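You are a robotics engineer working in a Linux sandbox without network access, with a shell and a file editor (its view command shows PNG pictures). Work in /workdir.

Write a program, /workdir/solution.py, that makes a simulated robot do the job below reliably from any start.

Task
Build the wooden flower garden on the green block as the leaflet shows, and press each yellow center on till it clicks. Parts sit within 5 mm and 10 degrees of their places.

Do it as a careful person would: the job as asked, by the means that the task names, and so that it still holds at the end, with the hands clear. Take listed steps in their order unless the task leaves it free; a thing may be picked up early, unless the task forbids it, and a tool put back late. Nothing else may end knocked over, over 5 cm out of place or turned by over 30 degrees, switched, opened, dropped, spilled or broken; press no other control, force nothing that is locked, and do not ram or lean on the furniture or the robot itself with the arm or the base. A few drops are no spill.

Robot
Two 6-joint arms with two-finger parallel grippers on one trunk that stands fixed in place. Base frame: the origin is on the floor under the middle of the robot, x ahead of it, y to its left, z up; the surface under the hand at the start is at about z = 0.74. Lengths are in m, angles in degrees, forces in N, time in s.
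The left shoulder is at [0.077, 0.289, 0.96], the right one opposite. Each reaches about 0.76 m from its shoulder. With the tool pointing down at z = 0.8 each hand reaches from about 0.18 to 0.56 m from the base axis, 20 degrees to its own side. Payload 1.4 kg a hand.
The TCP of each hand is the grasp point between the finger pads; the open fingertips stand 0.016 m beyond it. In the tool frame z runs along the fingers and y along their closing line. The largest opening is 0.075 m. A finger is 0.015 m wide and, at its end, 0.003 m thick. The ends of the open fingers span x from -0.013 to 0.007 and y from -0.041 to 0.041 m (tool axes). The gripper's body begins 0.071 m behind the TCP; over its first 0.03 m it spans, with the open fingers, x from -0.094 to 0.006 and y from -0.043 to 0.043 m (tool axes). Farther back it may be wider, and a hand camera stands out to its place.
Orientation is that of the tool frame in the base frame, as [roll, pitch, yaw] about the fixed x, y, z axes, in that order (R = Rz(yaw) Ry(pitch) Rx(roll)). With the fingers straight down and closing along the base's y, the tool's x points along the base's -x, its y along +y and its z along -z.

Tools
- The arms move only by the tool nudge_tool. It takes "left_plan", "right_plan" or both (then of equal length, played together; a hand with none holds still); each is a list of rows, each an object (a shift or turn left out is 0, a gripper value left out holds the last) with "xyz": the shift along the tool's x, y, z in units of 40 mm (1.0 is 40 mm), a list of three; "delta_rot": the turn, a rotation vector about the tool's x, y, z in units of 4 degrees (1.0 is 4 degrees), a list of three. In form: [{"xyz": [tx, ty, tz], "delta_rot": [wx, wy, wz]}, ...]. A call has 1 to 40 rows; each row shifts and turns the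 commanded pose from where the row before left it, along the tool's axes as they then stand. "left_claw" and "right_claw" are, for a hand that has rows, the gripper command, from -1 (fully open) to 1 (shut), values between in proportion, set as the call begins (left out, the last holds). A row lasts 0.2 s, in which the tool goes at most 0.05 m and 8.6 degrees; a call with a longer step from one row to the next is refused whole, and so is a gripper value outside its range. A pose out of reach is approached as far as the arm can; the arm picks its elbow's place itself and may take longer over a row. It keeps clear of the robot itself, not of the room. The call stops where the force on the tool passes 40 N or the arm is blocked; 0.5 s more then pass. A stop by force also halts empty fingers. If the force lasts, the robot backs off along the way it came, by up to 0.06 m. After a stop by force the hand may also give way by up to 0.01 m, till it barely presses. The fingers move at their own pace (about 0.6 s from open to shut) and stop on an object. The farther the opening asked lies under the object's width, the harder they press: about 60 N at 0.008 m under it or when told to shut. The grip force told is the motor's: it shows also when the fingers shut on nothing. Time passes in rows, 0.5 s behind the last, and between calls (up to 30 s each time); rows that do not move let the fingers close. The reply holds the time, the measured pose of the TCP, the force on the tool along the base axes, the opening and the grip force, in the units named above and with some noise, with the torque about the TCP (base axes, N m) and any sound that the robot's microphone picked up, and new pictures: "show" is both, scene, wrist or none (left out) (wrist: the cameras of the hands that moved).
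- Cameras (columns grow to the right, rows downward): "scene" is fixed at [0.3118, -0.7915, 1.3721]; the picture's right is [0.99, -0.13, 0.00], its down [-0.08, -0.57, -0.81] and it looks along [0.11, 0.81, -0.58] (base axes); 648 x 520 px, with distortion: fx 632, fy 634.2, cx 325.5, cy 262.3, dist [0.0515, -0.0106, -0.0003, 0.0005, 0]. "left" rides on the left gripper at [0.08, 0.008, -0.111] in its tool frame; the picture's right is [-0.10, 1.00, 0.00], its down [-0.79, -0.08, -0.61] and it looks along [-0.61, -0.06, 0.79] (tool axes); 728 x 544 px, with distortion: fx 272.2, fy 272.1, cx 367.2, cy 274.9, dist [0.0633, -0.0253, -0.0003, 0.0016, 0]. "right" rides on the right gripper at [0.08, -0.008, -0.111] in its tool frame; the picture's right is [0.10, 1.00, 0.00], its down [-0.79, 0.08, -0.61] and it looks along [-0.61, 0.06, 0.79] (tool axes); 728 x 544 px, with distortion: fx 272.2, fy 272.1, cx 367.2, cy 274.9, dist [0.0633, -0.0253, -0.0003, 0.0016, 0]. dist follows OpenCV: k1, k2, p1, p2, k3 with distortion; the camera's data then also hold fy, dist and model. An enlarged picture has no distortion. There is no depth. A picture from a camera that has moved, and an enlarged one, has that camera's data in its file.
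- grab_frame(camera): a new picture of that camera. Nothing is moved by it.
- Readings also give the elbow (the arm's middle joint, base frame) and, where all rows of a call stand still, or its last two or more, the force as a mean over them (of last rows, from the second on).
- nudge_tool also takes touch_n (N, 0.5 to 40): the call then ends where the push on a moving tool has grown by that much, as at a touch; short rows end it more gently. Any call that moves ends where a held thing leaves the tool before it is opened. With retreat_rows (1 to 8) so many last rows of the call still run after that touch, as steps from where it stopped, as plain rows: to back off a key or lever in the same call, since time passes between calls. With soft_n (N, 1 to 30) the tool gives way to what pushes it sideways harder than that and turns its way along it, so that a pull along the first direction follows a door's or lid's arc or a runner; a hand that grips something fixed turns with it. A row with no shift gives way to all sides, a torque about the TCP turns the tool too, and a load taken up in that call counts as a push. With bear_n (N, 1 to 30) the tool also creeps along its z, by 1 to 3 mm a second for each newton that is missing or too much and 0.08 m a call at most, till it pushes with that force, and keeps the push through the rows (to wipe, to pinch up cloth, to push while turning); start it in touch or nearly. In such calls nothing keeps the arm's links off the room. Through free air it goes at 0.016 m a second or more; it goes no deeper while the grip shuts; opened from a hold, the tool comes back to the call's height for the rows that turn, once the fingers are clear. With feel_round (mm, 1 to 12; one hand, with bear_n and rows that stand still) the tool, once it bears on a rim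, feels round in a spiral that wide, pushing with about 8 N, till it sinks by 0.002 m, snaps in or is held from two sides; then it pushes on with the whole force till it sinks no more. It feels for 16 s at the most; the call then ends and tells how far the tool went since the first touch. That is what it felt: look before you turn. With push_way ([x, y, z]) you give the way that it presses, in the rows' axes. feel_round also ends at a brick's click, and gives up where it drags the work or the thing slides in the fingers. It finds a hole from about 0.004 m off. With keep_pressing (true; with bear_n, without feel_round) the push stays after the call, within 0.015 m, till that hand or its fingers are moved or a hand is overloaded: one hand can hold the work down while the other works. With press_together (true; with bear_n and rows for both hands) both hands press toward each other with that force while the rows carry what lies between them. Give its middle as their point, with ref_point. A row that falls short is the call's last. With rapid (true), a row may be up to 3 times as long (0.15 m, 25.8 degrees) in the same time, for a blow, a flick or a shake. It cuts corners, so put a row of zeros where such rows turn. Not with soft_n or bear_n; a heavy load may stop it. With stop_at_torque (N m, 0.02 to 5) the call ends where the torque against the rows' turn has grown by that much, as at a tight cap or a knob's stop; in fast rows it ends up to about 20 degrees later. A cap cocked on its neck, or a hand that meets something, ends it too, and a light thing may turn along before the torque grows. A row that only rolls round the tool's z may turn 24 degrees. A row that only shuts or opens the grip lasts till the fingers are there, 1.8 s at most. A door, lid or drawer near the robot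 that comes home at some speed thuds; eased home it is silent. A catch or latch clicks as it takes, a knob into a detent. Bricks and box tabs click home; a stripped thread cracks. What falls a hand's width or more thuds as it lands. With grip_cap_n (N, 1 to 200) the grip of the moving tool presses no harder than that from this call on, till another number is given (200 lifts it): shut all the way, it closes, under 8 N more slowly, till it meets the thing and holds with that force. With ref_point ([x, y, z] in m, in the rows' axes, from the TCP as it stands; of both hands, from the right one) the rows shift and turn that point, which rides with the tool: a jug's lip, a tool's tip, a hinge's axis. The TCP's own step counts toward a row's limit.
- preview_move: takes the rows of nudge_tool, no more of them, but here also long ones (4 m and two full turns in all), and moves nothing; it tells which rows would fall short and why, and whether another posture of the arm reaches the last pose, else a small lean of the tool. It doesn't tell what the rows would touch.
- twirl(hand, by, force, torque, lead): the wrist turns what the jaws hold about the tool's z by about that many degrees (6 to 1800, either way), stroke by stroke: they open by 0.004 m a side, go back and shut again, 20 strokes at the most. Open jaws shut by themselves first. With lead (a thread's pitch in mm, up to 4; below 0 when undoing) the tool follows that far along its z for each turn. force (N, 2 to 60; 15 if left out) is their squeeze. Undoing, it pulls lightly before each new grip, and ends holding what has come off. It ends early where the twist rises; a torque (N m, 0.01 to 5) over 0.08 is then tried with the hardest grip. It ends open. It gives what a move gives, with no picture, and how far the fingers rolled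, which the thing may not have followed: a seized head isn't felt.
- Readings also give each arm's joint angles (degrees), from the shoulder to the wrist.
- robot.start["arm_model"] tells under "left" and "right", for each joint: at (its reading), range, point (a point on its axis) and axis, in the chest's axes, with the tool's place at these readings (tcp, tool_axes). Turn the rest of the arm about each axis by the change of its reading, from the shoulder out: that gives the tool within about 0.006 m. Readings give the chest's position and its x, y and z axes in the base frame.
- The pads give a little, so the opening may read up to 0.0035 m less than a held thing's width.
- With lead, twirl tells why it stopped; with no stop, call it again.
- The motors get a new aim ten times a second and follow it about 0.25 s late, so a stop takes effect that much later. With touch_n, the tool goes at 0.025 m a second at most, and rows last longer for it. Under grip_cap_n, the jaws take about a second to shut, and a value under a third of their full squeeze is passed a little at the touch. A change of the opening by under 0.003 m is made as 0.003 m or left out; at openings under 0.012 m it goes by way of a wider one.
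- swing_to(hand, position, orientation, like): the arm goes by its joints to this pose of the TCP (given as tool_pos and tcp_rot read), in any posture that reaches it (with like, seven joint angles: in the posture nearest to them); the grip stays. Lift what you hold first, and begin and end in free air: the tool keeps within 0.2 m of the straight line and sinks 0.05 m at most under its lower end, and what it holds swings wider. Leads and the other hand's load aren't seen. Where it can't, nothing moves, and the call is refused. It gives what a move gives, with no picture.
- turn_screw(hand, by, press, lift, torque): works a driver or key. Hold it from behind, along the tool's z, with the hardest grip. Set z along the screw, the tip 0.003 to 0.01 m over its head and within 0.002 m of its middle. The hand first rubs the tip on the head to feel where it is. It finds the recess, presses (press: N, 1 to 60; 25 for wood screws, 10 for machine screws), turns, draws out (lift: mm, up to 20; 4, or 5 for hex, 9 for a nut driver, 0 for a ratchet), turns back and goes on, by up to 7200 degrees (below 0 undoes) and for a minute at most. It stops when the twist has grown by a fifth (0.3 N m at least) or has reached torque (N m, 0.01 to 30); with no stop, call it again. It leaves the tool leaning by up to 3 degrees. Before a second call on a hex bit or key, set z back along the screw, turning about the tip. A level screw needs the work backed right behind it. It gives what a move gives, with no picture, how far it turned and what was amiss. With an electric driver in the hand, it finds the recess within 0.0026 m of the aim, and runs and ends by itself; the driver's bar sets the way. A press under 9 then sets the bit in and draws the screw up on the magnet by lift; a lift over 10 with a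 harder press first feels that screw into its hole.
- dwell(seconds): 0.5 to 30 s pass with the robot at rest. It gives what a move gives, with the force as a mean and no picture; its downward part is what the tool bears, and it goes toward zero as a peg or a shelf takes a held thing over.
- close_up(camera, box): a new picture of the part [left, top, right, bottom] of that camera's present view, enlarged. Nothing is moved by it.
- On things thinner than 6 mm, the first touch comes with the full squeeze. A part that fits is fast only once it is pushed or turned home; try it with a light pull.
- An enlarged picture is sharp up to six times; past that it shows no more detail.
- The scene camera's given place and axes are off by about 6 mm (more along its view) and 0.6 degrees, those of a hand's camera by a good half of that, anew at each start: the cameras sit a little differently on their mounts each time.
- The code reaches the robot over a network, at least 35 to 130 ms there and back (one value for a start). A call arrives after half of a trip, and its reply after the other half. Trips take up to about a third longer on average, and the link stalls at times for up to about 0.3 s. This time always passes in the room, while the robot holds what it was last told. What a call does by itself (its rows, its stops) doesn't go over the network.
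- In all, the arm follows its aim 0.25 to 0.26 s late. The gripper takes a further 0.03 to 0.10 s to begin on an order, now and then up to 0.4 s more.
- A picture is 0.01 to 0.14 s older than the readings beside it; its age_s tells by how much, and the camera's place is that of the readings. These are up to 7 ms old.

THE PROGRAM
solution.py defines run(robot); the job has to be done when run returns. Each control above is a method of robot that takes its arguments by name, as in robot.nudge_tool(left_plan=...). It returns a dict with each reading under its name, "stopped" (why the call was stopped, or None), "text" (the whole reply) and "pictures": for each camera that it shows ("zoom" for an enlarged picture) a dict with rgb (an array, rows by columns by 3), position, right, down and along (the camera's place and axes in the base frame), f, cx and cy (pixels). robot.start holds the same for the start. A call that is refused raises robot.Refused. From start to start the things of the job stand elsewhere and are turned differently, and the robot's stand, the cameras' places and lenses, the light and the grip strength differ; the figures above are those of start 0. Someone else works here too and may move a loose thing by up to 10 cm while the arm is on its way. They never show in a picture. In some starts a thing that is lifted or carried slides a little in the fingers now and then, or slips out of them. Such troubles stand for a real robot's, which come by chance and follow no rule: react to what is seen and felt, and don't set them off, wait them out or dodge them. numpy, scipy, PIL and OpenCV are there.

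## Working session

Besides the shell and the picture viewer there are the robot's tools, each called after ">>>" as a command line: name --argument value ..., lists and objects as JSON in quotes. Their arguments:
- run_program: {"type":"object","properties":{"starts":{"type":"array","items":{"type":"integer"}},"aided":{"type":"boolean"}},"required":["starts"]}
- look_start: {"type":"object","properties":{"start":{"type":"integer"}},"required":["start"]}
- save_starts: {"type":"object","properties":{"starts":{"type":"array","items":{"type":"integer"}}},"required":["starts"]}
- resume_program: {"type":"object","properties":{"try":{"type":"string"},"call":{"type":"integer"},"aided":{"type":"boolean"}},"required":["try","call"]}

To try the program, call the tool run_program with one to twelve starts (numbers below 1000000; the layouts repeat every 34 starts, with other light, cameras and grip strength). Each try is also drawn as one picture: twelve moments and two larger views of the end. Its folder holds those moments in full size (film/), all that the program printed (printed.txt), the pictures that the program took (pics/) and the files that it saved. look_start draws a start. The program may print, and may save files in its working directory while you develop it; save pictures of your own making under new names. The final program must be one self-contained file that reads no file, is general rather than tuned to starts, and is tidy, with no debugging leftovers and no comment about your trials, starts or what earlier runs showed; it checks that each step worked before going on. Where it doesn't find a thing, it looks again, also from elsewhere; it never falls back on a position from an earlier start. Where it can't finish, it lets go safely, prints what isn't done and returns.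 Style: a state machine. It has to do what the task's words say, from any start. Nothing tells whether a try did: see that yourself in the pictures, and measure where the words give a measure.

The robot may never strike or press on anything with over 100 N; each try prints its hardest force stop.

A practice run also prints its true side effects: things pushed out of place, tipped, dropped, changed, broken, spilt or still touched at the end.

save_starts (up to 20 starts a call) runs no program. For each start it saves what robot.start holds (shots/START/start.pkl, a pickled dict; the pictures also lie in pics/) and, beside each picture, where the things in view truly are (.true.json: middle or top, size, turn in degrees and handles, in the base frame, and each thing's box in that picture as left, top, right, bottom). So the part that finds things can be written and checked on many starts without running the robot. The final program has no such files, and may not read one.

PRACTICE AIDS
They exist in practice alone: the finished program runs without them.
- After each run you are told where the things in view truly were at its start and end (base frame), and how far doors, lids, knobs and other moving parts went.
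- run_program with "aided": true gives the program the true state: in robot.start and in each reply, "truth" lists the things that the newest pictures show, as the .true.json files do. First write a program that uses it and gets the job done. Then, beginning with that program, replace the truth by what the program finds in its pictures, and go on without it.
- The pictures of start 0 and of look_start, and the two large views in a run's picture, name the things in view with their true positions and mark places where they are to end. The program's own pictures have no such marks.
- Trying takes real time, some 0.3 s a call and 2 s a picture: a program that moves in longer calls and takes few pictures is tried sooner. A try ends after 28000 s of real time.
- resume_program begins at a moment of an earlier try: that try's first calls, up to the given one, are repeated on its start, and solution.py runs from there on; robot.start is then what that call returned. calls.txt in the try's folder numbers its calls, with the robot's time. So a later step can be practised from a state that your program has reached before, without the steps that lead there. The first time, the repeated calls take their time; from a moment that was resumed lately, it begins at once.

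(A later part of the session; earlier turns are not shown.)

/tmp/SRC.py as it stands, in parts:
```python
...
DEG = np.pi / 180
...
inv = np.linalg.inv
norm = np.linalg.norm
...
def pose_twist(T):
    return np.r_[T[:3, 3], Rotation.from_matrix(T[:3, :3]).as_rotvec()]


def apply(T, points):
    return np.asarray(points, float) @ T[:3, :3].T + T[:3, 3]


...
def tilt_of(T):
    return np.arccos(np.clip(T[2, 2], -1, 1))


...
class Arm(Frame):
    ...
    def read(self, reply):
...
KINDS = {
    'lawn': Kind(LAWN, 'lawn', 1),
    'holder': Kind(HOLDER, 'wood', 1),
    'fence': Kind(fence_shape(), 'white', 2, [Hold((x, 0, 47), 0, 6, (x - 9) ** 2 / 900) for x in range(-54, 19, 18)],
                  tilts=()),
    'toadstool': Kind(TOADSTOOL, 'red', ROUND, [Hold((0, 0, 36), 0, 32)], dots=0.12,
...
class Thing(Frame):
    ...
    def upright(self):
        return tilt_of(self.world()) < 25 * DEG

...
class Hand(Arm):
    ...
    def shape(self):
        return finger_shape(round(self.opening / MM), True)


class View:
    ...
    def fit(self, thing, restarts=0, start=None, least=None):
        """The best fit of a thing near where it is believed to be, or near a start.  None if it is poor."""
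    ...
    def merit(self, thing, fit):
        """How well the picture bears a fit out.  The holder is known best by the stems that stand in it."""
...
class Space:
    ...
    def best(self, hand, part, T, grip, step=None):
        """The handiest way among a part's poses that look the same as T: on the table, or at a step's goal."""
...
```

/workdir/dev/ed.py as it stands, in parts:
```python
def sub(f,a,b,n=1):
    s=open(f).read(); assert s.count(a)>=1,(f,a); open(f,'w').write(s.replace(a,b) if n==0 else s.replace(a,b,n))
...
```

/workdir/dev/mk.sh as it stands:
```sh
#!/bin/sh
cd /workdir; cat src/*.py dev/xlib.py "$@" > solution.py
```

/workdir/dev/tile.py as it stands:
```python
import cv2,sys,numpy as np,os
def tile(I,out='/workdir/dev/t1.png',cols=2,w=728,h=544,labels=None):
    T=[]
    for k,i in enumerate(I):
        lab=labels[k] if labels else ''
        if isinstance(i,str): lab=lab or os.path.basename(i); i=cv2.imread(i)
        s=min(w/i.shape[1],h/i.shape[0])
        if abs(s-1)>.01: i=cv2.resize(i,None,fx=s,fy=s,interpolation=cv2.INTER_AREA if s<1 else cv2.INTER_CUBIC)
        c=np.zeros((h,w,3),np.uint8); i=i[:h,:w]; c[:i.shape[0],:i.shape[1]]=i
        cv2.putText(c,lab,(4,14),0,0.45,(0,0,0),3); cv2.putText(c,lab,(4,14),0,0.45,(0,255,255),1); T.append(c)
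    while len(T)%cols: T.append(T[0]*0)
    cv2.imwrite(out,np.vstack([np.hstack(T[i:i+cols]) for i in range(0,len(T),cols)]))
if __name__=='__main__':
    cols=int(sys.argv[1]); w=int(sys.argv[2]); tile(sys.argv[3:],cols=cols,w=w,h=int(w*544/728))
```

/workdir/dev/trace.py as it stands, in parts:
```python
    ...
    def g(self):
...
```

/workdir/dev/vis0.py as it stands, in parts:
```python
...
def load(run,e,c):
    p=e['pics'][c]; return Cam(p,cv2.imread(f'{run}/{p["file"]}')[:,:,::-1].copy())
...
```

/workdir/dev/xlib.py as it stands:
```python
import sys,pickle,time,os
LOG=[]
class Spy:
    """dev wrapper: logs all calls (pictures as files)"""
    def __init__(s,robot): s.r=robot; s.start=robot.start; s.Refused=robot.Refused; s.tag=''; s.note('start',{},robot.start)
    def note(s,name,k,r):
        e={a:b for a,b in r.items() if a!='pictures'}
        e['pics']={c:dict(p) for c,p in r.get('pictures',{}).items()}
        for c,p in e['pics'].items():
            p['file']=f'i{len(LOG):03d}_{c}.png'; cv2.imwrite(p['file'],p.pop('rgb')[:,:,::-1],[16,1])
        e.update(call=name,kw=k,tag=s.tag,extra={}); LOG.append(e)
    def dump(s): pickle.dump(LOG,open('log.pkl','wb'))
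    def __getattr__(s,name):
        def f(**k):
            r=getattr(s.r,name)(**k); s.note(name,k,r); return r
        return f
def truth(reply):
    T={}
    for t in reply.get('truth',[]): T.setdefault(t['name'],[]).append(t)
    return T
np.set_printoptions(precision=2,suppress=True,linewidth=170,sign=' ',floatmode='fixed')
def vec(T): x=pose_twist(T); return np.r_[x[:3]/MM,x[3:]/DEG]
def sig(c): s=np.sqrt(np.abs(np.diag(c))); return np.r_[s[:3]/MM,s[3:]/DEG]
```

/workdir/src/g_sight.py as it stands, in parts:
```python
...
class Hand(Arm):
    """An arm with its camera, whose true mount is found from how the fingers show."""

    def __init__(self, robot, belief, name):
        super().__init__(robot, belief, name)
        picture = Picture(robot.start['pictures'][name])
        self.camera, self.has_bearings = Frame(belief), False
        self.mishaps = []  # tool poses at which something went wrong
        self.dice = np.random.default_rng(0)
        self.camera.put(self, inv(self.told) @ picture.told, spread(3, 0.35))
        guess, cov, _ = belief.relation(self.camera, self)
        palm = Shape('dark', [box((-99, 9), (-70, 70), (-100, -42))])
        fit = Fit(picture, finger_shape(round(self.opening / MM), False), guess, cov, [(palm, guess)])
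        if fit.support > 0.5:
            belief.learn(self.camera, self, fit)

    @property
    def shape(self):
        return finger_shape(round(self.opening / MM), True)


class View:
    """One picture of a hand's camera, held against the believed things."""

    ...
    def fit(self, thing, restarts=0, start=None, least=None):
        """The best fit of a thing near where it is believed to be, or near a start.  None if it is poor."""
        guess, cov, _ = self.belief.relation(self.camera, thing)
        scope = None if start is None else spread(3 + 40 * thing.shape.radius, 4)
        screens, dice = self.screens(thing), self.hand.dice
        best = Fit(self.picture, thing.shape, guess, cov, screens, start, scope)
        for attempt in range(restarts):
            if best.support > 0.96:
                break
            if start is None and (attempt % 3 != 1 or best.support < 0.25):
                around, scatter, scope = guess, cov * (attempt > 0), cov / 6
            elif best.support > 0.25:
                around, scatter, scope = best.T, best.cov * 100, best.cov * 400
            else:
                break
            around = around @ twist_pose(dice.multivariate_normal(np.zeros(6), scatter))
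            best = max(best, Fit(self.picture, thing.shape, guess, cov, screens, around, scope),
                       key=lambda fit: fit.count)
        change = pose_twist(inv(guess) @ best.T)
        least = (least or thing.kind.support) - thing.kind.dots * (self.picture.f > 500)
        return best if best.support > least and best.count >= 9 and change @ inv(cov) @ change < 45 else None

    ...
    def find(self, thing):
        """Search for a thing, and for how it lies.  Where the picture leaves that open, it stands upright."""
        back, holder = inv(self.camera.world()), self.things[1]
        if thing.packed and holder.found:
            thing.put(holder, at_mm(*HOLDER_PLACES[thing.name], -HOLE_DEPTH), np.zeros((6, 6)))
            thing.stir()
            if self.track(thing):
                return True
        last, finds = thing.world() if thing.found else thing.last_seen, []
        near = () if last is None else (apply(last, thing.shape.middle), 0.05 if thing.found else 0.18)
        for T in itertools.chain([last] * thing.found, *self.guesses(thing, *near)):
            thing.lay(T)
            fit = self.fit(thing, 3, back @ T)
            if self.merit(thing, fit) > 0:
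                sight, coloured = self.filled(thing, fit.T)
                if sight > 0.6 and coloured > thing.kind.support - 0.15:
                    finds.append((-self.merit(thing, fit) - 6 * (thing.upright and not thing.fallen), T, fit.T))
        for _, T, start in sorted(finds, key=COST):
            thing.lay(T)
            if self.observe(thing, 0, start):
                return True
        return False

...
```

```bash
cd /workdir && awk '/^APPROACH @72/,/^CARRY/' runs/038_start107/trace.txt | grep -v -E 'FAIL toad.* sup 0\.[0-5]' | grep -v -E 'fit (lawn|leaf|center|p|red|long|short|midd|holder)' | cut -c1-190 | head -70; cat dev/fv.py | head -30
```

```text
APPROACH @72 t172 toadstool left lean -41 x8 cost 7.1 RELAY
    #74 fit toadstool f272 sup 0.84 n32 d[3.7 -0.0 -1.7 1.6 -3.2 -0.6] s[2.47 2.28 1.07 3.50 3.52 3.37]
    #74 fit toadstool f272 sup 0.84 n32 d[2.1 0.1 -0.4 0.2 -2.9 -0.9] s[2.26 2.50 1.15 3.86 3.29 3.59]
    #75 fit toadstool f1644 sup 0.74 n173 d[7.1 -5.1 1.9 -8.9 -11.2 6.8] s[1.21 1.81 0.63 2.86 1.92 1.48]
    #75 fit toadstool f1644 sup 0.65 n156 d[31.1 -17.0 -17.9 -10.0 -3.6 -28.6] s[0.36 0.17 0.34 0.23 0.32 3.38]
    #75 fit toadstool f1644 sup 0.68 n164 d[12.9 -26.7 10.0 -33.1 -18.9 1.4] s[0.23 0.26 0.36 0.22 0.24 2.27]
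    #75 fit toadstool f1644 sup 0.71 n168 d[10.3 -6.5 -0.0 -3.7 -15.7 4.8] s[0.15 0.32 0.38 0.28 0.19 2.38]
    #75 fit toadstool f1644 sup 0.60 n137 d[-4.5 0.6 -2.1 1.1 5.7 -1.4] s[0.31 0.25 0.45 0.32 0.33 2.40]
    #75 fit toadstool f1644 sup 0.75 n175 d[3.8 13.4 -2.0 14.2 -5.1 1.1] s[0.97 0.91 0.41 1.42 1.39 1.42]
    #75 fit toadstool f1644 sup 0.76 n177 d[-20.6 -7.8 22.0 -11.0 44.0 8.2] s[0.14 0.21 0.42 0.34 0.12 1.49]
    #75 fit toadstool f1644 sup 0.77 n180 d[-18.2 3.8 16.1 6.0 36.2 -19.4] s[0.21 0.07 0.39 0.12 0.16 1.56]
    #75 fit toadstool f1644 sup 0.70 n154 d[-3.2 5.4 7.4 16.2 8.5 -9.6] s[0.75 0.36 0.29 0.39 0.80 2.91]
    #75 fit toadstool f1644 sup 0.74 n160 d[-11.2 -14.6 19.6 -38.6 17.4 -2.0] s[0.22 0.13 0.41 0.18 0.20 1.65]
    #75 fit toadstool f1644 sup 0.72 n160 d[-9.7 0.7 15.1 -6.7 13.3 -10.3] s[0.21 0.17 0.43 0.19 0.18 1.77]
    #75 fit toadstool f1644 sup 0.66 n150 d[-2.3 3.6 12.6 6.3 -0.0 -0.4] s[0.44 0.15 0.43 0.20 0.39 2.41]
    #75 fit toadstool f1644 sup 0.61 n142 d[-8.8 3.7 13.5 14.3 11.7 -1.1] s[0.53 0.55 0.58 0.47 0.45 2.85]
    #75 fit toadstool f1644 sup 0.59 n137 d[15.6 -6.5 5.8 0.8 -26.2 1.2] s[0.34 0.45 0.40 0.41 0.40 3.95]
    #75 fit toadstool f1644 sup 0.60 n140 d[9.5 -1.5 -0.8 4.0 -15.1 -1.2] s[0.30 0.27 0.45 0.34 0.31 2.89]
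    #75 fit toadstool f1644 sup 0.58 n125 d[11.9 8.3 0.4 1.7 -17.3 1.3] s[0.43 0.49 0.39 0.53 0.51 4.14]
    #75 fit toadstool f1644 sup 0.71 n153 d[0.7 -3.4 8.6 -10.3 -6.0 10.0] s[0.19 0.16 0.44 0.23 0.18 1.83]
    #75 fit toadstool f1644 sup 0.68 n139 d[-11.4 -5.6 11.7 -6.6 11.7 -0.4] s[0.22 0.31 0.49 0.44 0.33 1.85]
    #75 fit toadstool f1644 sup 0.60 n140 d[2.9 2.4 3.1 6.9 -10.5 -0.6] s[0.34 0.43 0.47 0.42 0.32 3.47]
    #75 fit toadstool f1644 sup 0.62 n142 d[-4.5 7.5 7.1 24.0 2.7 15.6] s[0.31 0.76 0.57 0.67 0.25 3.05]
    #75 fit toadstool f1644 sup 0.63 n145 d[-13.6 14.3 10.2 39.2 18.7 20.5] s[0.34 0.63 0.44 0.63 0.34 3.31]
    #75 fit toadstool f1644 sup 0.58 n133 d[26.4 -4.9 8.1 -3.6 -43.4 -2.6] s[0.30 0.32 0.44 0.43 0.30 2.74]
    #75 fit toadstool f1644 sup 0.64 n137 d[1.8 -4.1 1.3 -7.7 -4.6 -0.1] s[0.22 0.19 0.48 0.24 0.26 2.20]
    #75 fit toadstool f1644 sup 0.71 n152 d[2.7 -0.5 2.4 0.0 -7.0 -6.4] s[0.18 0.16 0.43 0.20 0.19 1.81]
    #75 fit toadstool f1644 sup 0.61 n140 d[3.4 8.6 2.6 13.7 -9.7 19.9] s[0.19 0.26 0.54 0.25 0.23 2.73]
    #75 fit toadstool f1644 sup 0.59 n134 d[-3.9 18.4 6.8 33.2 -1.5 24.8] s[0.15 0.33 0.59 0.28 0.25 3.14]
    #75 fit toadstool f1644 sup 0.57 n132 d[-15.6 21.8 12.8 51.8 -2.2 69.6] s[0.14 0.29 0.55 0.24 0.19 2.83]
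    #75 fit toadstool f1644 sup 0.72 n168 d[-18.3 5.3 18.5 13.8 37.8 -4.3] s[0.20 0.08 0.43 0.14 0.16 1.76]
    #75 fit toadstool f1644 sup 0.75 n172 d[-3.3 -1.8 2.0 -2.9 5.5 -5.3] s[0.15 0.19 0.43 0.29 0.15 1.55]
GRIP @75 t191
CHOOSE @75 t191
     #####P##########
APPROACH @75 t191 toadstool left lean 108 x-10 cost 10.3 RELAY
    #76 fit toadstool f272 sup 0.69 n24 d[1.6 -0.0 -2.4 -0.6 1.8 0.1] s[1.39 0.47 1.02 0.77 1.14 3.30]
    #76 fit toadstool f272 sup 0.74 n26 d[1.4 -1.2 -0.3 -1.4 -1.6 0.3] s[1.41 0.40 1.04 0.70 1.06 3.30]
    #77 fit toadstool f1497 sup 0.79 n162 d[0.1 7.5 0.9 10.0 1.3 -2.4] s[0.85 0.11 0.33 0.16 0.72 1.97]
    #77 fit toadstool f1497 sup 0.80 n164 d[13.3 9.3 4.7 10.4 -20.4 -1.1] s[0.93 0.10 0.35 0.15 0.77 2.08]
    #77 fit toadstool f1497 sup 0.61 n108 d[-2.2 1.7 12.4 0.7 16.1 -1.5] s[0.89 0.22 0.50 0.30 0.71 3.64]
    #77 fit toadstool f1497 sup 0.67 n124 d[-17.1 -1.7 2.8 -3.9 27.7 -2.4] s[0.60 0.15 0.53 0.24 1.01 2.87]
    #77 fit toadstool f1497 sup 0.57 n103 d[8.2 0.1 10.6 -4.9 -3.9 -4.0] s[0.93 0.24 0.73 0.28 0.60 4.69]
    #77 fit toadstool f1497 sup 0.58 n111 d[2.1 6.9 1.7 12.2 -2.1 15.1] s[1.01 0.51 0.87 0.52 0.75 4.16]
    #77 fit toadstool f1497 sup 0.72 n137 d[-0.2 -8.9 0.1 -14.5 -0.7 -27.4] s[0.56 0.14 0.52 0.23 0.94 2.70]
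    #77 fit toadstool f1497 sup 0.70 n130 d[1.4 3.3 -0.6 2.6 -0.1 -8.6] s[0.53 0.25 0.54 0.41 0.94 2.77]
    #77 fit toadstool f1497 sup 0.62 n112 d[-11.0 2.5 5.8 -4.7 20.1 -25.3] s[0.19 0.56 0.71 0.67 0.26 3.10]
    #77 fit toadstool f1497 sup 0.61 n116 d[-3.0 1.2 4.0 1.9 2.1 -4.1] s[0.40 0.26 0.81 0.26 0.38 3.07]
    #77 fit toadstool f1497 sup 0.79 n164 d[13.6 9.4 4.8 10.2 -20.7 0.2] s[0.85 0.11 0.33 0.15 0.71 2.01]
    #77 fit toadstool f1497 sup 0.80 n164 d[0.3 0.0 -0.1 0.0 -0.3 -1.0] s[0.91 0.10 0.35 0.15 0.76 2.06]
GRIP @77 t220
CHOOSE @77 t220
     #####P##########
APPROACH @77 t220 toadstool left lean -41 x9 cost 7.3 RELAY
    #78 fit toadstool f272 sup 0.82 n32 d[0.9 -0.1 -2.0 -0.2 -0.6 0.0] s[1.83 1.55 0.97 2.39 2.52 3.13]
    #79 fit toadstool f1646 sup 0.69 n164 d[2.8 0.3 1.1 0.4 -4.6 2.5] s[1.00 1.00 0.41 1.57 1.46 1.66]
    #79 fit toadstool f1646 sup 0.64 n150 d[33.2 -18.5 -18.0 -10.9 -2.7 13.9] s[0.40 0.20 0.35 0.24 0.41 3.65]
    #79 fit toadstool f1646 sup 0.56 n135 d[3.5 -12.5 5.2 -17.6 -8.4 4.5] s[0.34 0.48 0.35 0.56 0.42 3.97]
    #79 fit toadstool f1646 sup 0.65 n155 d[4.6 -4.0 0.2 -0.7 -7.7 -2.2] s[0.23 0.37 0.36 0.35 0.28 2.46]
    #79 fit toadstool f1646 sup 0.59 n138 d[-4.9 1.2 -1.4 2.3 6.2 -2.7] s[0.34 0.30 0.46 0.41 0.39 2.60]
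    #79 fit toadstool f1646 sup 0.69 n165 d[3.8 15.6 -0.4 18.9 -4.8 -2.8] s[1.05 1.04 0.41 1.64 1.56 1.64]
    #79 fit toadstool f1646 sup 0.72 n165 d[-15.5 -5.1 17.0 -7.5 32.8 7.4] s[0.27 0.09 0.44 0.15 0.25 1.90]
    #79 fit toadstool f1646 sup 0.76 n179 d[-17.8 4.4 15.9 10.8 34.3 -4.8] s[0.21 0.08 0.38 0.13 0.16 1.51]
    #79 fit toadstool f1646 sup 0.63 n148 d[-16.1 7.1 14.7 19.9 32.7 -7.4] s[0.47 0.39 0.51 0.35 0.39 2.61]
    #79 fit toadstool f1646 sup 0.68 n155 d[-3.2 7.8 13.2 29.7 3.4 5.5] s[0.39 0.42 0.36 0.37 0.36 2.07]
    #79 fit toadstool f1646 sup 0.62 n148 d[2.1 -2.0 -3.5 5.7 -2.5 9.3] s[0.38 0.43 0.30 0.42 0.40 3.28]
    #79 fit toadstool f1646 sup 0.56 n127 d[8.3 -5.5 -2.7 -10.0 -13.1 0.1] s[0.43 0.32 0.48 0.49 0.49 3.17]
    #79 fit toadstool f1646 sup 0.70 n159 d[-10.5 -7.4 17.8 -19.5 15.1 1.9] s[0.24 0.16 0.42 0.18 0.21 1.88]
    #79 fit toadstool f1646 sup 0.71 n168 d[-1.0 1.8 9.0 1.8 -4.6 2.4] s[0.86 1.07 0.56 1.63 1.40 1.34]
    #79 fit toadstool f1646 sup 0.68 n171 d[0.5 1.0 6.1 5.3 -6.3 -5.6] s[0.22 0.26 0.44 0.23 0.18 2.05]
# python3 dev/fv.py [-w WIDTH] RUN:N[:name] ...  redo logged fits with the current code and draw them
from devlib import *
_L={}
def log(run):
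    if run not in _L: _L[run]=pickle.load(open(f'/workdir/runs/{run}/log.pkl','rb'))
    return _L[run]
def scr(f): return [(KINDS[n].shape if isinstance(n,str) else finger_shape(n,True),T) for n,T in f['screens']]
def refit(run,n,f,P=None,**k):
    P=P or pic('/workdir/runs/'+run,log(run)[n]); return Fit(P,KINDS[f['name']].shape,f['guess'],f['prior'],scr(f),**k)
if __name__=='__main__':
    A=sys.argv[1:]; W=480
    if A[0]=='-w': W=int(A[1]); A=A[2:]
    ims=[]
    for a in A:
        run,n,*nm=a.split(':'); n=int(n); e=log(run)[n]; P=pic('/workdir/runs/'+run,e)
        fs=[f for f in e['extra'].get('fits',[]) if not nm or nm[0] in f['name']]; fs=list({f['name']:f for f in fs}.values())
        F=[refit(run,n,f,P,start=f['T'] if np.trace(f['prior'][:3,:3])>4e-4 else None) for f in fs]
        for f,x in zip(fs,F): print(a,f['name'],'sup %.2f n%d'%(x.support,x.count),vec(inv(x.guess)@x.T))
        crop=(0,0,P.width,P.height)
        if nm and fs and P.f<300:
            px=P.project(apply(F[0].T,KINDS[fs[0]['name']].shape.points)); c=(px.max(0)+px.min(0))/2; r=max(np.ptp(px,axis=0).max()*.6,30); c=np.clip(c,[r*4/3,r],[P.width-r*4/3,P.height-r]); crop=(c[0]-r*4/3,c[1]-r,c[0]+r*4/3,c[1]+r)
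        k=max(1,round(W/(crop[2]-crop[0])))
        ims.append(cv2.resize(draw(P,fits=F,scale=k,crop=crop),(W,W*3//4),interpolation=cv2.INTER_AREA))
    c=min(len(ims),max(1,1460//W)); ims+=[ims[0]*0]*(-len(ims)%c)
    cv2.imwrite('/workdir/dev/t1.png',np.vstack([np.hstack(ims[i:i+c]) for i in range(0,len(ims),c)]))
```

```bash
cd /workdir && cat dev/trace.py | head -120; cat dev/devlib.py | head -40; sed -n '/^class Fit/,$p' src/c_vision.py
```

```text
# dev wrapper: traces states, fits and moves; checkpoints for resume
import copy
TN={'fence':'picket fence','lawn':'lawn block','holder':'stem block','toadstool':'wooden toadstool','leaf':'leaf pair','center':'flower center'}
OUT=open('trace.txt','w'); G=[None]
def say(*a): print(*a,file=OUT,flush=True)
def fm(x,n=1): return '['+' '.join(('%.'+str(n)+'f')%v for v in x)+']'
Spy.__getstate__=lambda s:{'x':0}
Spy.__setstate__=lambda s,d:None
def _ga(s,name):
    if name.startswith('__') or name=='r': raise AttributeError(name)
    def f(**k):
        r=getattr(s.r,name)(**k); s.note(name,k,r); return r
    return f
Spy.__getattr__=_ga
_fit=View.fit
def fit(self,thing,restarts=0,start=None,least=None):
    made=[]; F=globals()['Fit']
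    class Rec(F):
        def __init__(s,*a,**k): F.__init__(s,*a,**k); made.append(s)
    globals()['Fit']=Rec
    try: r=_fit(self,thing,restarts,start,least)
    finally: globals()['Fit']=F
    b=r or max(made,key=lambda f:f.count); g=G[0]
    if g and (thing is g.part or thing.placed or thing.name=='lawn'):
        n=max(i for i,e in enumerate(LOG) if e['pics'] and abs(next(iter(e['pics'].values()))['f']-self.picture.f)<.01)
        LOG[n]['extra'].setdefault('fits',[]).append(dict(name=thing.name,ok=r is not None,T=b.T,guess=b.guess,prior=inv(b.trust),start=start,restarts=restarts,screens=[(next((t.name for t in self.things if t.shape is sh),round(self.hand.opening/MM)),T) for sh,T in self.screens(thing) if sh is not HOLES and sh is not TRUNK_PLATE]))
        say('    #%d %s %s f%d sup %.2f n%d d%s s%s'%(n,'fit' if r else 'FAIL',thing.name,self.picture.f,b.support,b.count,fm(vec(inv(b.guess)@b.T)),fm(sig(b.cov),2)))
    return r
View.fit=fit
_send=Arm.send
def send(self,aims,still=0,**o):
    r=_send(self,aims,still,**o); g=G[0]; t=self.reply['text']
    ex=' '.join(l for l in t.split('\n') if not l.startswith(('left','right','chest','time','stops so')) and 'ictur' not in l)[:200]
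    if g and g.now in('line_up','enter','straighten','plumb','release','press','grip','set_down') or not r:
        say('    @%d t%.0f'%(len(LOG)-1,self.reply['time']),'off',fm((g.offset()+g.aside)/MM) if self.load and g.step else fm(self.world()[:3,3]/MM),'F',fm(self.force),'op %.1f sq %.0f'%(self.opening/MM,self.squeeze),'' if r else 'STOP',ex if (not r or 'heard' in t) else '')
    return r
Arm.send=send
def wrap_state(name):
    f=getattr(Gardener,name)
    def g(self):
        self.now=name; G[0]=self
        if name in CHECKPOINTS: pickle.dump(self,open('ck%03d.pkl'%(len(LOG)-1),'wb'))
        say('%s @%d t%.0f'%(name.upper(),len(LOG)-1,self.hand.reply['time']),*(('%s %s lean %.0f x%.0f cost %.1f%s'%(self.part.name,self.haul.hand.name,self.haul.grip.lean/DEG,self.haul.grip.T[0,3]/MM,self.haul.cost,' RELAY'*(self.haul.spot is not None)),) if name=='approach' else (self.trouble,) if name=='recover' else ()))
        if name=='choose': say('    ',''.join('.?#P'[int(t.found)+int(t.certain)+int(t.placed)] for t in self.things))
        if name=='choose' and sum(s.part is not None for s in self.steps)>=LIMIT: return self.finish
        if name=='enter': say('    =off',fm((self.offset()+self.aside)/MM),'tilt %.1f'%(tilt_of(self.step.goal())/DEG))
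        try: r=f(self)
        except Setback: raise
        except Exception:
            import traceback; say('CRASH',traceback.format_exc()); raise
        if name=='check': say('    =chk',' '.join('%s:%s'%(s.name[:3]+s.name[-1],'?' if not s.verdict else ('!'*(s.verdict!='good')+'%.0f/%.0f'%(wrap(yaw_of(s.part.local),2*np.pi/s.part.kind.symmetry)/DEG if s.part.kind.symmetry<ROUND else tilt_of(s.part.local)/DEG,(s.part.local[2,3]-s.seat[2,3])/MM))) for s in self.flower(self.step)))
        if name=='check' and len(self.flower(self.step))==4: f_=self.flower(self.step); say('    =lean',fm((inv(self.lawn.world()@f_[0].seat)@f_[-1].part.world())[:2,3]/MM))
        if name=='plumb': say('    =plumb',fm(self.offset()/MM))
        return r
    g.__name__=name; setattr(Gardener,name,g)
CHECKPOINTS=('choose',); LIMIT=99; RESUME=None; PATCH=lambda g:None
for _n in [n for n in('survey','choose','search','approach','grip','carry','sight','line_up','enter','back_out','straighten','plumb','press','release','check','set_down','recover','finish','inspect','put_away','let_go') if hasattr(Gardener,n)]: wrap_state(_n)
def run(robot):
    import types; m=types.ModuleType(__name__); m.__dict__.update(globals()); sys.modules[__name__]=m
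    R=Spy(robot)
    try:
        if RESUME:
            g=pickle.load(open(RESUME,'rb'))
            for h in g.hands.values(): h.robot=R
            for t in g.things: t.__dict__.setdefault('spin',0.0)
            for st in g.steps: st.__dict__.setdefault('fixes',0); st.__dict__.setdefault('twist',0.); st.gentle=st.base.name!='lawn' and st.name!='leaf'
            g.__dict__.setdefault('tries',collections.Counter())
            [t.__dict__.update(kind=KINDS[t.name],shape=KINDS[t.name].shape,last_seen=x if (x:=t.__dict__.get('last_seen')) is not None and x.shape==(4,4) else None) for t in g.things]; PATCH(g); g.run(g.choose)
        else: g=Gardener(R); g.run(g.survey)
    finally: R.dump()
import sys,pickle,json,glob,os,time; sys.path.insert(0,'/workdir/dev')
_src=''.join(open(f).read() for f in sorted(glob.glob('/workdir/src/*.py')))
open('/tmp/SRC.py','w').write(_src)
exec(compile(_src,'/tmp/SRC.py','exec'),globals())
from tile import tile
from scipy.optimize import least_squares
np.set_printoptions(precision=2,suppress=True,linewidth=170,sign=' ',floatmode='fixed')
def pic(run,e,c=None):
    p=dict(e['pics'][c] if c else next(iter(e['pics'].values()))); p['rgb']=cv2.imread(f'{run}/{p["file"]}')[:,:,::-1]; return Picture(p)
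def vec(T): x=pose_twist(T); return np.r_[x[:3]/MM,x[3:]/DEG]
def sig(c): s=np.sqrt(np.diag(c)); return np.r_[s[:3]/MM,s[3:]/DEG]
def rp(e,h='right'): return pose(e[h+'_tool_pos'],Rotation.from_euler('xyz',e[h+'_tcp_rot'],degrees=True).as_matrix())
def draw(P,items=(),fits=(),scale=1,crop=None):
    im=np.uint8(P.rgb[:,:,::-1]).copy()
    if scale!=1: im=cv2.resize(im,None,fx=scale,fy=scale,interpolation=cv2.INTER_CUBIC)
    S=lambda p:tuple(np.int32(np.round(((np.asarray(p)+.5)*scale-.5)*16)).tolist())
    for sh,T in items:
        for p in Outline(P,sh,T).pixels: cv2.circle(im,S(p),6,(255,255,0),-1,16,4)
    for f in fits:
        if f.expected<6: continue
        o=f.outline
        for p,n,d in zip(o.pixels,o.normals,f.offsets):
            if np.isfinite(d): cv2.line(im,S(p),S(p+n*d*5),(0,0,255) if abs(d)>3*f.grain else (255,255,0),1,16,4)
            else: cv2.circle(im,S(p),14,(255,0,255),-1,16,4)
    if crop is not None: l,t,r,b=[max(0,int(v*scale)) for v in crop]; im=im[t:b,l:r]
    return im
class Fit:
    """The pose T of a shape in the camera's frame that best explains a picture.

    It weighs in a guess and its covariance, and searches no wider than the covariance
    `scope`.  Afterwards `support` is the share of the outline found where it should be.
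    """

    def __init__(self, picture, shape, guess, cov, screens=(), start=None, scope=None):
        self.T = guess if start is None else start
        self.cov, self.support, self.count, self.expected = cov, 0.0, 0, 0
        self.guess, self.trust, self.grain = guess, inv(cov), 0.2 + picture.f / 4000
        self.bevelled, self.scale = len(shape.ridges) > 0, picture.f / norm(apply(self.T, shape.middle))
        for loose in (2.2, 1.3, 0.7, 0.35, 0.15, 0.05, 0.0, 0.0):
            self.outline = Outline(picture, shape, self.T, screens)
            self.expected = len(self.outline.points)
            if self.expected < 6:
                self.support, self.count = 0.0, 0
                return
            slopes = self.outline.slopes()
            doubts = [np.einsum('ij,jk,ik->i', slopes, limit, slopes) for limit in (cov, scope) if limit is not None]
            doubt = np.minimum(np.sqrt(np.min(doubts, 0)), 30) * loose
            self.offsets = self.outline.measure(doubt + 1.5 + 4 * self.grain)
            self.improve(slopes, doubt, 1 if loose else self.support ** 3)

    def improve(self, slopes, doubt, faith):
        """Robust least squares for the pose and for a slight swelling of the outline."""
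        rim = np.isin(self.outline.colours, ('hole', 'ridge'))
        rows = np.c_[slopes, np.where(rim, 0, 0.5 * self.grain)]
        soft = (self.outline.creases | (self.outline.colours == 'hole')) & (self.outline.colours != 'ridge')
        grains = np.hypot(np.where(rim | self.bevelled, 2.0, 1.0) * self.grain, soft * SOFT * self.scale)
        widths = np.maximum(grains * 1.5, doubt * 0.25)
        seen = np.isfinite(self.offsets)
        offsets = np.where(seen, self.offsets, 0)
        prior = np.eye(7)
        prior[:6, :6] = self.trust
        pull = prior @ np.r_[pose_twist(inv(self.T) @ self.guess), 0]
        step = np.zeros(7)
        for slack in (4, 2, 1.3, 1, 1):
            miss = (offsets - rows @ step) / (widths * slack)
            weight = faith * seen / (2 + len(seen) / 60) / np.maximum(grains, widths / 2) ** 2 / (1 + miss ** 2) ** 1.5
            knowledge = rows.T @ (rows * weight[:, None]) + prior
            step = np.linalg.solve(knowledge, rows.T @ (weight * offsets) + pull)
        self.good = good = seen & (np.abs(offsets - rows @ step) < 3 * grains)
        self.T = self.T @ twist_pose(step)
        self.cov = inv(knowledge)[:6, :6]
        self.count, self.support = int(good.sum()), good.sum() / max((good | ~self.outline.faint).sum(), 1)

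    def confirms(self, points, radius):
        """Whether the outline was found around some points of the shape, as far as they are in sight."""
        found = self.good[norm(self.outline.points[:, None] - points, axis=2).min(1) < radius]
        return found.sum() >= max(4, 0.55 * len(found))
```

```bash
cd /workdir && export OMP_NUM_THREADS=1 && cat > dev/amb.py <<'EOF'
# which of the logged rival fits of a fallen part would win under different merits
from devlib import *
import re
TN={'toadstool':'wooden toadstool','center':'flower center'}
rows=[]
for run in sorted(glob.glob('/workdir/runs/03[1-8]*')):
    if not os.path.exists(run+'/log.pkl'): continue
    L=pickle.load(open(run+'/log.pkl','rb'))
    lines={}
    for l in open(run+'/trace.txt'):
        m=re.match(r'\s+#(\d+) (fit|FAIL) (.*?) f\d+ sup (\S+) n(\d+)',l)
        if m: lines.setdefault(int(m[1]),[]).append((float(m[4]),int(m[5])))
    truth=None
    for n,e in enumerate(L):
        truth=e.get('truth') or truth
        fs=e['extra'].get('fits',[])
        if len(fs)!=len(lines.get(n,[])): continue
        for name in {f['name'] for f in fs}:
            if name not in TN and 'stem' not in name: continue
            c=[(f,*lines[n][i]) for i,f in enumerate(fs) if f['name']==name and f['ok'] and f['start'] is not None and f['restarts']==3 and np.trace(f['prior'][:3,:3])>4e-4]
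            if len(c)<2: continue
            P=next(iter(e['pics'].values())); told=np.eye(4); told[:3,:3]=np.c_[P['right'],P['down'],P['along']]; told[:3,3]=P['position']
            ts=[t for t in truth if TN.get(name,name) in t['name']]
            if not ts: continue
            out=[]
            for f,s,k in c:
                W=told@f['T']; mid=apply(W,KINDS[name].shape.middle); t=min(ts,key=lambda t:norm(t['centre']-mid))
                ch=pose_twist(inv(f['guess'])@f['T']); out.append((s*k,ch@inv(f['prior'])@ch,tilt_of(W)/DEG,t['tilt'],norm(t['centre']-mid),f is c[0][0]))
            out=np.array(out)
            picks=[out[np.argmax(out[:,0]*np.exp(-out[:,1]*w))] for w in (0,.005,.01,.02)]
            errs=[abs(p[2]-p[3]) for p in picks]
            rows.append(errs)
            if max(errs)>12: print(run[-12:],n,name,'f%d'%P['f'],'true %d'%picks[0][3],' | '.join('%d m%d x%d'%(p[2],p[0],p[1]) for p in picks))
rows=np.array(rows); print(len(rows),(rows>12).sum(0))
EOF
python3 dev/amb.py
```

```text
s/032_start0 68 toadstool f272 true 0 119 m31 x32 | 2 m28 x0 | 2 m28 x0 | 2 m28 x0
/032_start31 160 short stem f272 true 0 101 m17 x0 | 101 m17 x0 | 101 m17 x0 | 101 m17 x0
/032_start31 192 short stem f272 true 0 106 m21 x1 | 106 m21 x1 | 106 m21 x1 | 106 m21 x1
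/032_start31 193 short stem f272 true 0 84 m19 x2 | 84 m19 x2 | 84 m19 x2 | 84 m19 x2
/032_start31 210 short stem f272 true 0 90 m9 x0 | 90 m9 x0 | 90 m9 x0 | 90 m9 x0
/032_start31 215 short stem f272 true 0 105 m20 x1 | 105 m20 x1 | 105 m20 x1 | 105 m20 x1
/032_start33 100 middling stem f272 true 0 89 m30 x0 | 89 m30 x0 | 89 m30 x0 | 89 m30 x0
s/032_start6 101 toadstool f272 true 157 93 m11 x1 | 93 m11 x1 | 93 m11 x1 | 93 m11 x1
s/032_start6 102 toadstool f272 true 157 73 m13 x0 | 73 m13 x0 | 73 m13 x0 | 73 m13 x0
s/032_start6 105 toadstool f272 true 157 117 m21 x11 | 117 m21 x11 | 117 m21 x11 | 117 m21 x11
/033_start33 126 middling stem f272 true 88 101 m27 x2 | 101 m27 x2 | 85 m27 x0 | 85 m27 x0
035_start102 37 toadstool f272 true 180 75 m9 x0 | 75 m9 x0 | 75 m9 x0 | 75 m9 x0
035_start102 38 toadstool f272 true 180 92 m14 x0 | 92 m14 x0 | 92 m14 x0 | 92 m14 x0
035_start102 43 toadstool f272 true 180 70 m9 x1 | 70 m9 x1 | 70 m9 x1 | 70 m9 x1
035_start102 44 toadstool f272 true 180 96 m17 x2 | 96 m17 x2 | 96 m17 x2 | 96 m17 x2
035_start102 49 toadstool f272 true 180 68 m9 x0 | 68 m9 x0 | 68 m9 x0 | 68 m9 x0
035_start102 50 toadstool f272 true 180 98 m15 x1 | 98 m15 x1 | 98 m15 x1 | 98 m15 x1
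035_start102 54 toadstool f1323 true 180 112 m115 x6 | 112 m115 x6 | 112 m115 x6 | 112 m115 x6
035_start102 70 toadstool f272 true 123 97 m15 x1 | 97 m15 x1 | 97 m15 x1 | 97 m15 x1
035_start104 47 toadstool f272 true 123 94 m32 x7 | 94 m32 x0 | 94 m32 x0 | 94 m32 x0
035_start104 51 toadstool f272 true 123 94 m17 x1 | 94 m17 x1 | 94 m17 x1 | 94 m17 x1
035_start104 54 toadstool f272 true 123 114 m9 x5 | 114 m9 x5 | 114 m9 x5 | 93 m9 x0
036_start102 4 toadstool f1625 true 180 8 m211 x27 | 179 m211 x0 | 179 m211 x0 | 179 m211 x0
036_start102 8 toadstool f1166 true 180 174 m93 x7 | 174 m93 x7 | 174 m93 x7 | 149 m84 x0
037_start102 4 toadstool f1201 true 180 146 m97 x0 | 146 m97 x0 | 146 m97 x0 | 146 m97 x0
038_start107 75 toadstool f1644 true 73 107 m138 x27 | 67 m131 x1 | 67 m131 x1 | 67 m131 x1
038_start107 79 toadstool f1646 true 73 107 m136 x21 | 107 m136 x21 | 119 m119 x0 | 119 m119 x0
038_start107 83 toadstool f1632 true 73 115 m135 x10 | 115 m135 x10 | 118 m127 x0 | 118 m127 x0
74 [ 26  23  22  24]
```

```bash
cd /workdir && export OMP_NUM_THREADS=1 && python3 - <<'EOF'
s=open('dev/amb.py').read()
s=s.replace("f is c[0][0]))","f is next(g for g in fs if g['name']==name)))")
s=s.replace("for w in (0,.005,.01,.02)]","for w in (0,)]+[out[np.argmax(out[:,0]*np.exp(-out[:,1]*.01)*(1+b*out[:,5]))] for b in (0,.1,.2,.3)]")
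s=s.replace("            if not ts: continue","            if not ts or P['f']<500: continue")
s=s.replace("if max(errs)>12:","if 1:").replace("' | '.join(","'first',[(int(o[2]),int(o[0])) for o in out if o[5]],' | '.join(")
open('dev/amb2.py','w').write(s)
EOF
python3 dev/amb2.py
```

```text
s/031_start2 2 long stem f541 true 88 first [(87, 186)] 87 m186 x0 | 87 m186 x0 | 87 m186 x0 | 87 m186 x0 | 87 m186 x0
s/031_start2 16 long stem f1098 true 88 first [(87, 198)] 87 m201 x0 | 87 m201 x0 | 87 m198 x0 | 87 m198 x0 | 87 m198 x0
s/031_start2 56 long stem f1052 true 88 first [(87, 181)] 87 m181 x0 | 87 m181 x0 | 87 m181 x0 | 87 m181 x0 | 87 m181 x0
s/031_start2 90 long stem f1122 true 88 first [(87, 187)] 87 m187 x0 | 87 m187 x0 | 87 m187 x0 | 87 m187 x0 | 87 m187 x0
s/031_start2 124 long stem f1141 true 88 first [(88, 189)] 88 m189 x0 | 88 m189 x0 | 88 m189 x0 | 88 m189 x0 | 88 m189 x0
s/032_start0 71 toadstool f1632 true 0 first [(107, 98)] 2 m191 x0 | 2 m191 x0 | 2 m191 x0 | 2 m191 x0 | 2 m191 x0
s/032_start0 73 toadstool f1644 true 0 first [(2, 177)] 2 m177 x0 | 2 m177 x0 | 2 m177 x0 | 2 m177 x0 | 2 m177 x0
s/032_start2 74 long stem f750 true 88 first [(88, 229)] 88 m229 x2 | 88 m228 x0 | 88 m229 x2 | 88 m229 x2 | 88 m229 x2
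s/032_start2 76 long stem f976 true 88 first [(87, 301)] 87 m301 x0 | 87 m301 x0 | 87 m301 x0 | 87 m301 x0 | 87 m301 x0
s/032_start2 78 long stem f1093 true 88 first [(88, 178)] 88 m178 x0 | 88 m178 x0 | 88 m178 x0 | 88 m178 x0 | 88 m178 x0
/032_start32 111 long stem f563 true 88 first [(90, 207)] 90 m207 x0 | 90 m207 x0 | 90 m207 x0 | 90 m207 x0 | 90 m207 x0
/032_start33 128 middling stem f691 true 87 first [(88, 185)] 88 m189 x0 | 88 m189 x0 | 88 m185 x0 | 88 m185 x0 | 88 m185 x0
s/032_start6 130 toadstool f1510 true 95 first [(92, 200)] 92 m204 x1 | 92 m204 x1 | 92 m200 x0 | 92 m200 x0 | 92 m200 x0
s/032_start6 144 toadstool f1498 true 73 first [(73, 145)] 73 m156 x2 | 73 m154 x0 | 73 m145 x0 | 73 m145 x0 | 73 m145 x0
s/032_start6 285 middling stem f882 true 87 first [(86, 275)] 86 m276 x4 | 86 m275 x3 | 86 m275 x3 | 86 m275 x3 | 86 m275 x3
s/032_start6 300 middling stem f677 true 87 first [(87, 222)] 87 m222 x0 | 87 m222 x0 | 87 m222 x0 | 87 m222 x0 | 87 m222 x0
s/033_start2 108 long stem f956 true 88 first [(88, 271)] 88 m271 x1 | 88 m271 x1 | 88 m271 x1 | 88 m271 x1 | 88 m271 x1
s/033_start2 111 long stem f845 true 88 first [(90, 241)] 90 m257 x0 | 90 m257 x0 | 90 m241 x0 | 90 m241 x0 | 90 m241 x0
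s/033_start2 113 long stem f1208 true 88 first [(90, 248)] 90 m258 x0 | 90 m258 x0 | 90 m248 x0 | 90 m248 x0 | 90 m248 x0
/033_start33 144 middling stem f1133 true 88 first [(85, 194)] 85 m194 x0 | 85 m194 x0 | 85 m194 x0 | 85 m194 x0 | 85 m194 x0
035_start102 54 toadstool f1323 true 180 first [(115, 101)] 112 m115 x6 | 112 m115 x6 | 115 m101 x0 | 115 m101 x0 | 115 m101 x0
035_start104 57 toadstool f1346 true 123 first [(124, 142)] 124 m142 x0 | 124 m142 x0 | 124 m142 x0 | 124 m142 x0 | 124 m142 x0
035_start104 67 toadstool f1353 true 123 first [(123, 139)] 123 m139 x0 | 123 m139 x0 | 123 m139 x0 | 123 m139 x0 | 123 m139 x0
035_start104 86 toadstool f1633 true 73 first [(74, 159)] 74 m166 x2 | 74 m166 x2 | 74 m159 x2 | 74 m159 x2 | 74 m159 x2
036_start102 4 toadstool f1625 true 180 first [(179, 210)] 8 m211 x27 | 179 m211 x0 | 179 m210 x0 | 179 m210 x0 | 179 m210 x0
036_start102 6 toadstool f1201 true 180 first [(138, 97)] 176 m187 x12 | 176 m186 x0 | 176 m186 x0 | 176 m186 x0 | 176 m186 x0
036_start102 8 toadstool f1166 true 180 first [(176, 64)] 174 m93 x7 | 174 m93 x7 | 174 m93 x7 | 174 m93 x7 | 174 m93 x7
037_start102 4 toadstool f1201 true 180 first [] 146 m97 x0 | 146 m97 x0 | 146 m97 x0 | 146 m97 x0 | 146 m97 x0
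037_start102 8 toadstool f1625 true 180 first [(176, 205)] 176 m205 x1 | 176 m205 x1 | 176 m205 x1 | 176 m205 x1 | 176 m205 x1
037_start102 24 toadstool f1383 true 95 first [(96, 164)] 96 m164 x0 | 96 m164 x0 | 96 m164 x0 | 96 m164 x0 | 96 m164 x0
037_start102 39 toadstool f1530 true 73 first [(73, 172)] 73 m172 x1 | 73 m172 x1 | 73 m172 x1 | 73 m172 x1 | 73 m172 x1
038_start106 403 center f1642 true 0 first [(1, 128)] 1 m130 x7 | 1 m128 x0 | 1 m128 x0 | 1 m128 x0 | 1 m128 x0
038_start107 60 toadstool f1188 true 73 first [(75, 157)] 75 m157 x0 | 75 m157 x0 | 75 m157 x0 | 75 m157 x0 | 75 m157 x0
038_start107 75 toadstool f1644 true 73 first [(54, 128)] 107 m138 x27 | 67 m131 x1 | 54 m128 x2 | 54 m128 x2 | 54 m128 x2
038_start107 77 toadstool f1497 true 73 first [] 74 m131 x7 | 73 m127 x0 | 73 m127 x0 | 73 m127 x0 | 73 m127 x0
038_start107 79 toadstool f1646 true 73 first [(68, 113)] 107 m136 x21 | 119 m119 x0 | 68 m113 x0 | 68 m113 x0 | 68 m113 x0
038_start107 81 toadstool f1497 true 73 first [] 73 m127 x7 | 73 m126 x0 | 73 m126 x0 | 73 m126 x0 | 73 m126 x0
038_start107 83 toadstool f1632 true 73 first [(70, 117)] 115 m135 x10 | 118 m127 x0 | 70 m117 x0 | 70 m117 x0 | 70 m117 x0
038_start107 85 toadstool f1555 true 73 first [] 73 m136 x0 | 73 m136 x0 | 73 m136 x0 | 73 m136 x0 | 73 m136 x0
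038_start107 87 toadstool f1644 true 73 first [(72, 151)] 72 m151 x0 | 72 m151 x0 | 72 m151 x0 | 72 m151 x0 | 72 m151 x0
40 [ 6  4  3  3  3]
```

```bash
cd /workdir && export OMP_NUM_THREADS=1 && python3 - <<'EOF'
from dev.ed import *
sub(C,'''    def confirms(self, points, radius):''','''    @property
    def surprise(self):
        """How far the fit lies from the guess, in squared standard deviations."""
        change = pose_twist(inv(self.guess) @ self.T)
        return change @ self.trust @ change

    def confirms(self, points, radius):''')
sub(G,'''        change = pose_twist(inv(guess) @ best.T)
''','')
sub(G,'''best.count >= 9 and change @ inv(cov) @ change < 45 else None''','''best.count >= 9 and best.surprise < 45 else None''')
sub(G,'''        """Search for a thing, and for how it lies.  Where the picture leaves that open, it stands upright."""''',
'''        """Search for a thing, and for how it lies.  Where the picture leaves that open, it lies as it did."""''')
sub(G,'''                    finds.append((-self.merit(thing, fit) - 6 * (thing.upright and not thing.fallen), T, fit.T))''',
'''                    merit = self.merit(thing, fit) * np.exp(-fit.surprise / 100) * (1.2 if T is last else 1)
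                    finds.append((-merit - 6 * (thing.upright and not thing.fallen), T, fit.T))''')
EOF
grep -n 'surprise' src/*.py; cat dev/ed.py; ls dev/*.py | tr '\n' ' '; sed -n 1,12p runs/038_start107/calls.txt | cut -c1-150
```

```text
src/c_vision.py:241:    def surprise(self):
src/g_sight.py:92:        return best if best.support > least and best.count >= 9 and best.surprise < 45 else None
src/g_sight.py:175:                    merit = self.merit(thing, fit) * np.exp(-fit.surprise / 100) * (1.2 if T is last else 1)
def sub(f,a,b,n=1):
    s=open(f).read(); assert s.count(a)>=1,(f,a); open(f,'w').write(s.replace(a,b) if n==0 else s.replace(a,b,n))
def cut(f,a,b,new):
    s=open(f).read(); i=s.index(a); j=s.index(b,i) if b else len(s); open(f,'w').write(s[:i]+new+s[j:])
A,B,C,D,E,F,G,H,I,J=['/workdir/src/'+n+'.py' for n in 'a_geometry b_shapes c_vision d_belief e_arm f_things g_sight h_plan i_crew j_machine'.split()]
dev/amb.py dev/amb2.py dev/at.py dev/bl.py dev/cal7.py dev/cf.py dev/cg.py dev/ck.py dev/col.py dev/det0.py dev/det1.py dev/devlib.py dev/drop.py dev/dx.py dev/e1.py dev/e10.py dev/e2.py dev/e3.py dev/e4.py dev/e5.py dev/e6.py dev/e7.py dev/e8.py dev/e9.py dev/ed.py dev/en.py dev/exp_base.py dev/fit7.py dev/ft.py dev/fv.py dev/ho.py dev/hs1.py dev/ih.py dev/judge.py dev/kin.py dev/lagd.py dev/lagf.py dev/lagg.py dev/lagh.py dev/lay.py dev/lean.py dev/lean2.py dev/lf.py dev/lg.py dev/mock.py dev/mont.py dev/ms.py dev/np.py dev/np2.py dev/opt.py dev/ov.py dev/ov2.py dev/pb.py dev/pb10.py dev/pb2.py dev/pb3.py dev/pb4.py dev/pb5.py dev/pb6.py dev/pb7.py dev/pb8.py dev/pb9.py dev/pl1.py dev/pl2.py dev/pl3.py dev/pl4.py dev/pl5.py dev/pr.py dev/pr2.py dev/q1.py dev/q2.py dev/q3.py dev/q4.py dev/q5.py dev/rg.py dev/rs.py dev/sf.py dev/sh.py dev/shapefit.py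 dev/sl.py dev/sm.py dev/t.py dev/tf.py dev/th.py dev/tile.py dev/trace.py dev/tru.py dev/tt.py dev/tx.py dev/van.py dev/vis0.py dev/why.py dev/wz.py dev/x.py dev/xlib.py dev/yw.py 1 2.8 s nudge_tool
2 6.1 s nudge_tool
3 15.7 s nudge_tool
4 19.6 s nudge_tool
5 23.4 s nudge_tool
6 26.6 s nudge_tool
7 30.8 s nudge_tool
8 34.5 s nudge_tool
9 37.3 s nudge_tool
10 41.2 s nudge_tool
11 49.8 s nudge_tool
12 52.8 s nudge_tool
```

```bash
cd /workdir && export OMP_NUM_THREADS=1 && sh dev/mk.sh dev/trace.py dev/opt.py && python3 -m py_compile solution.py && cat dev/opt.py
```

```text
LIMIT=99
```

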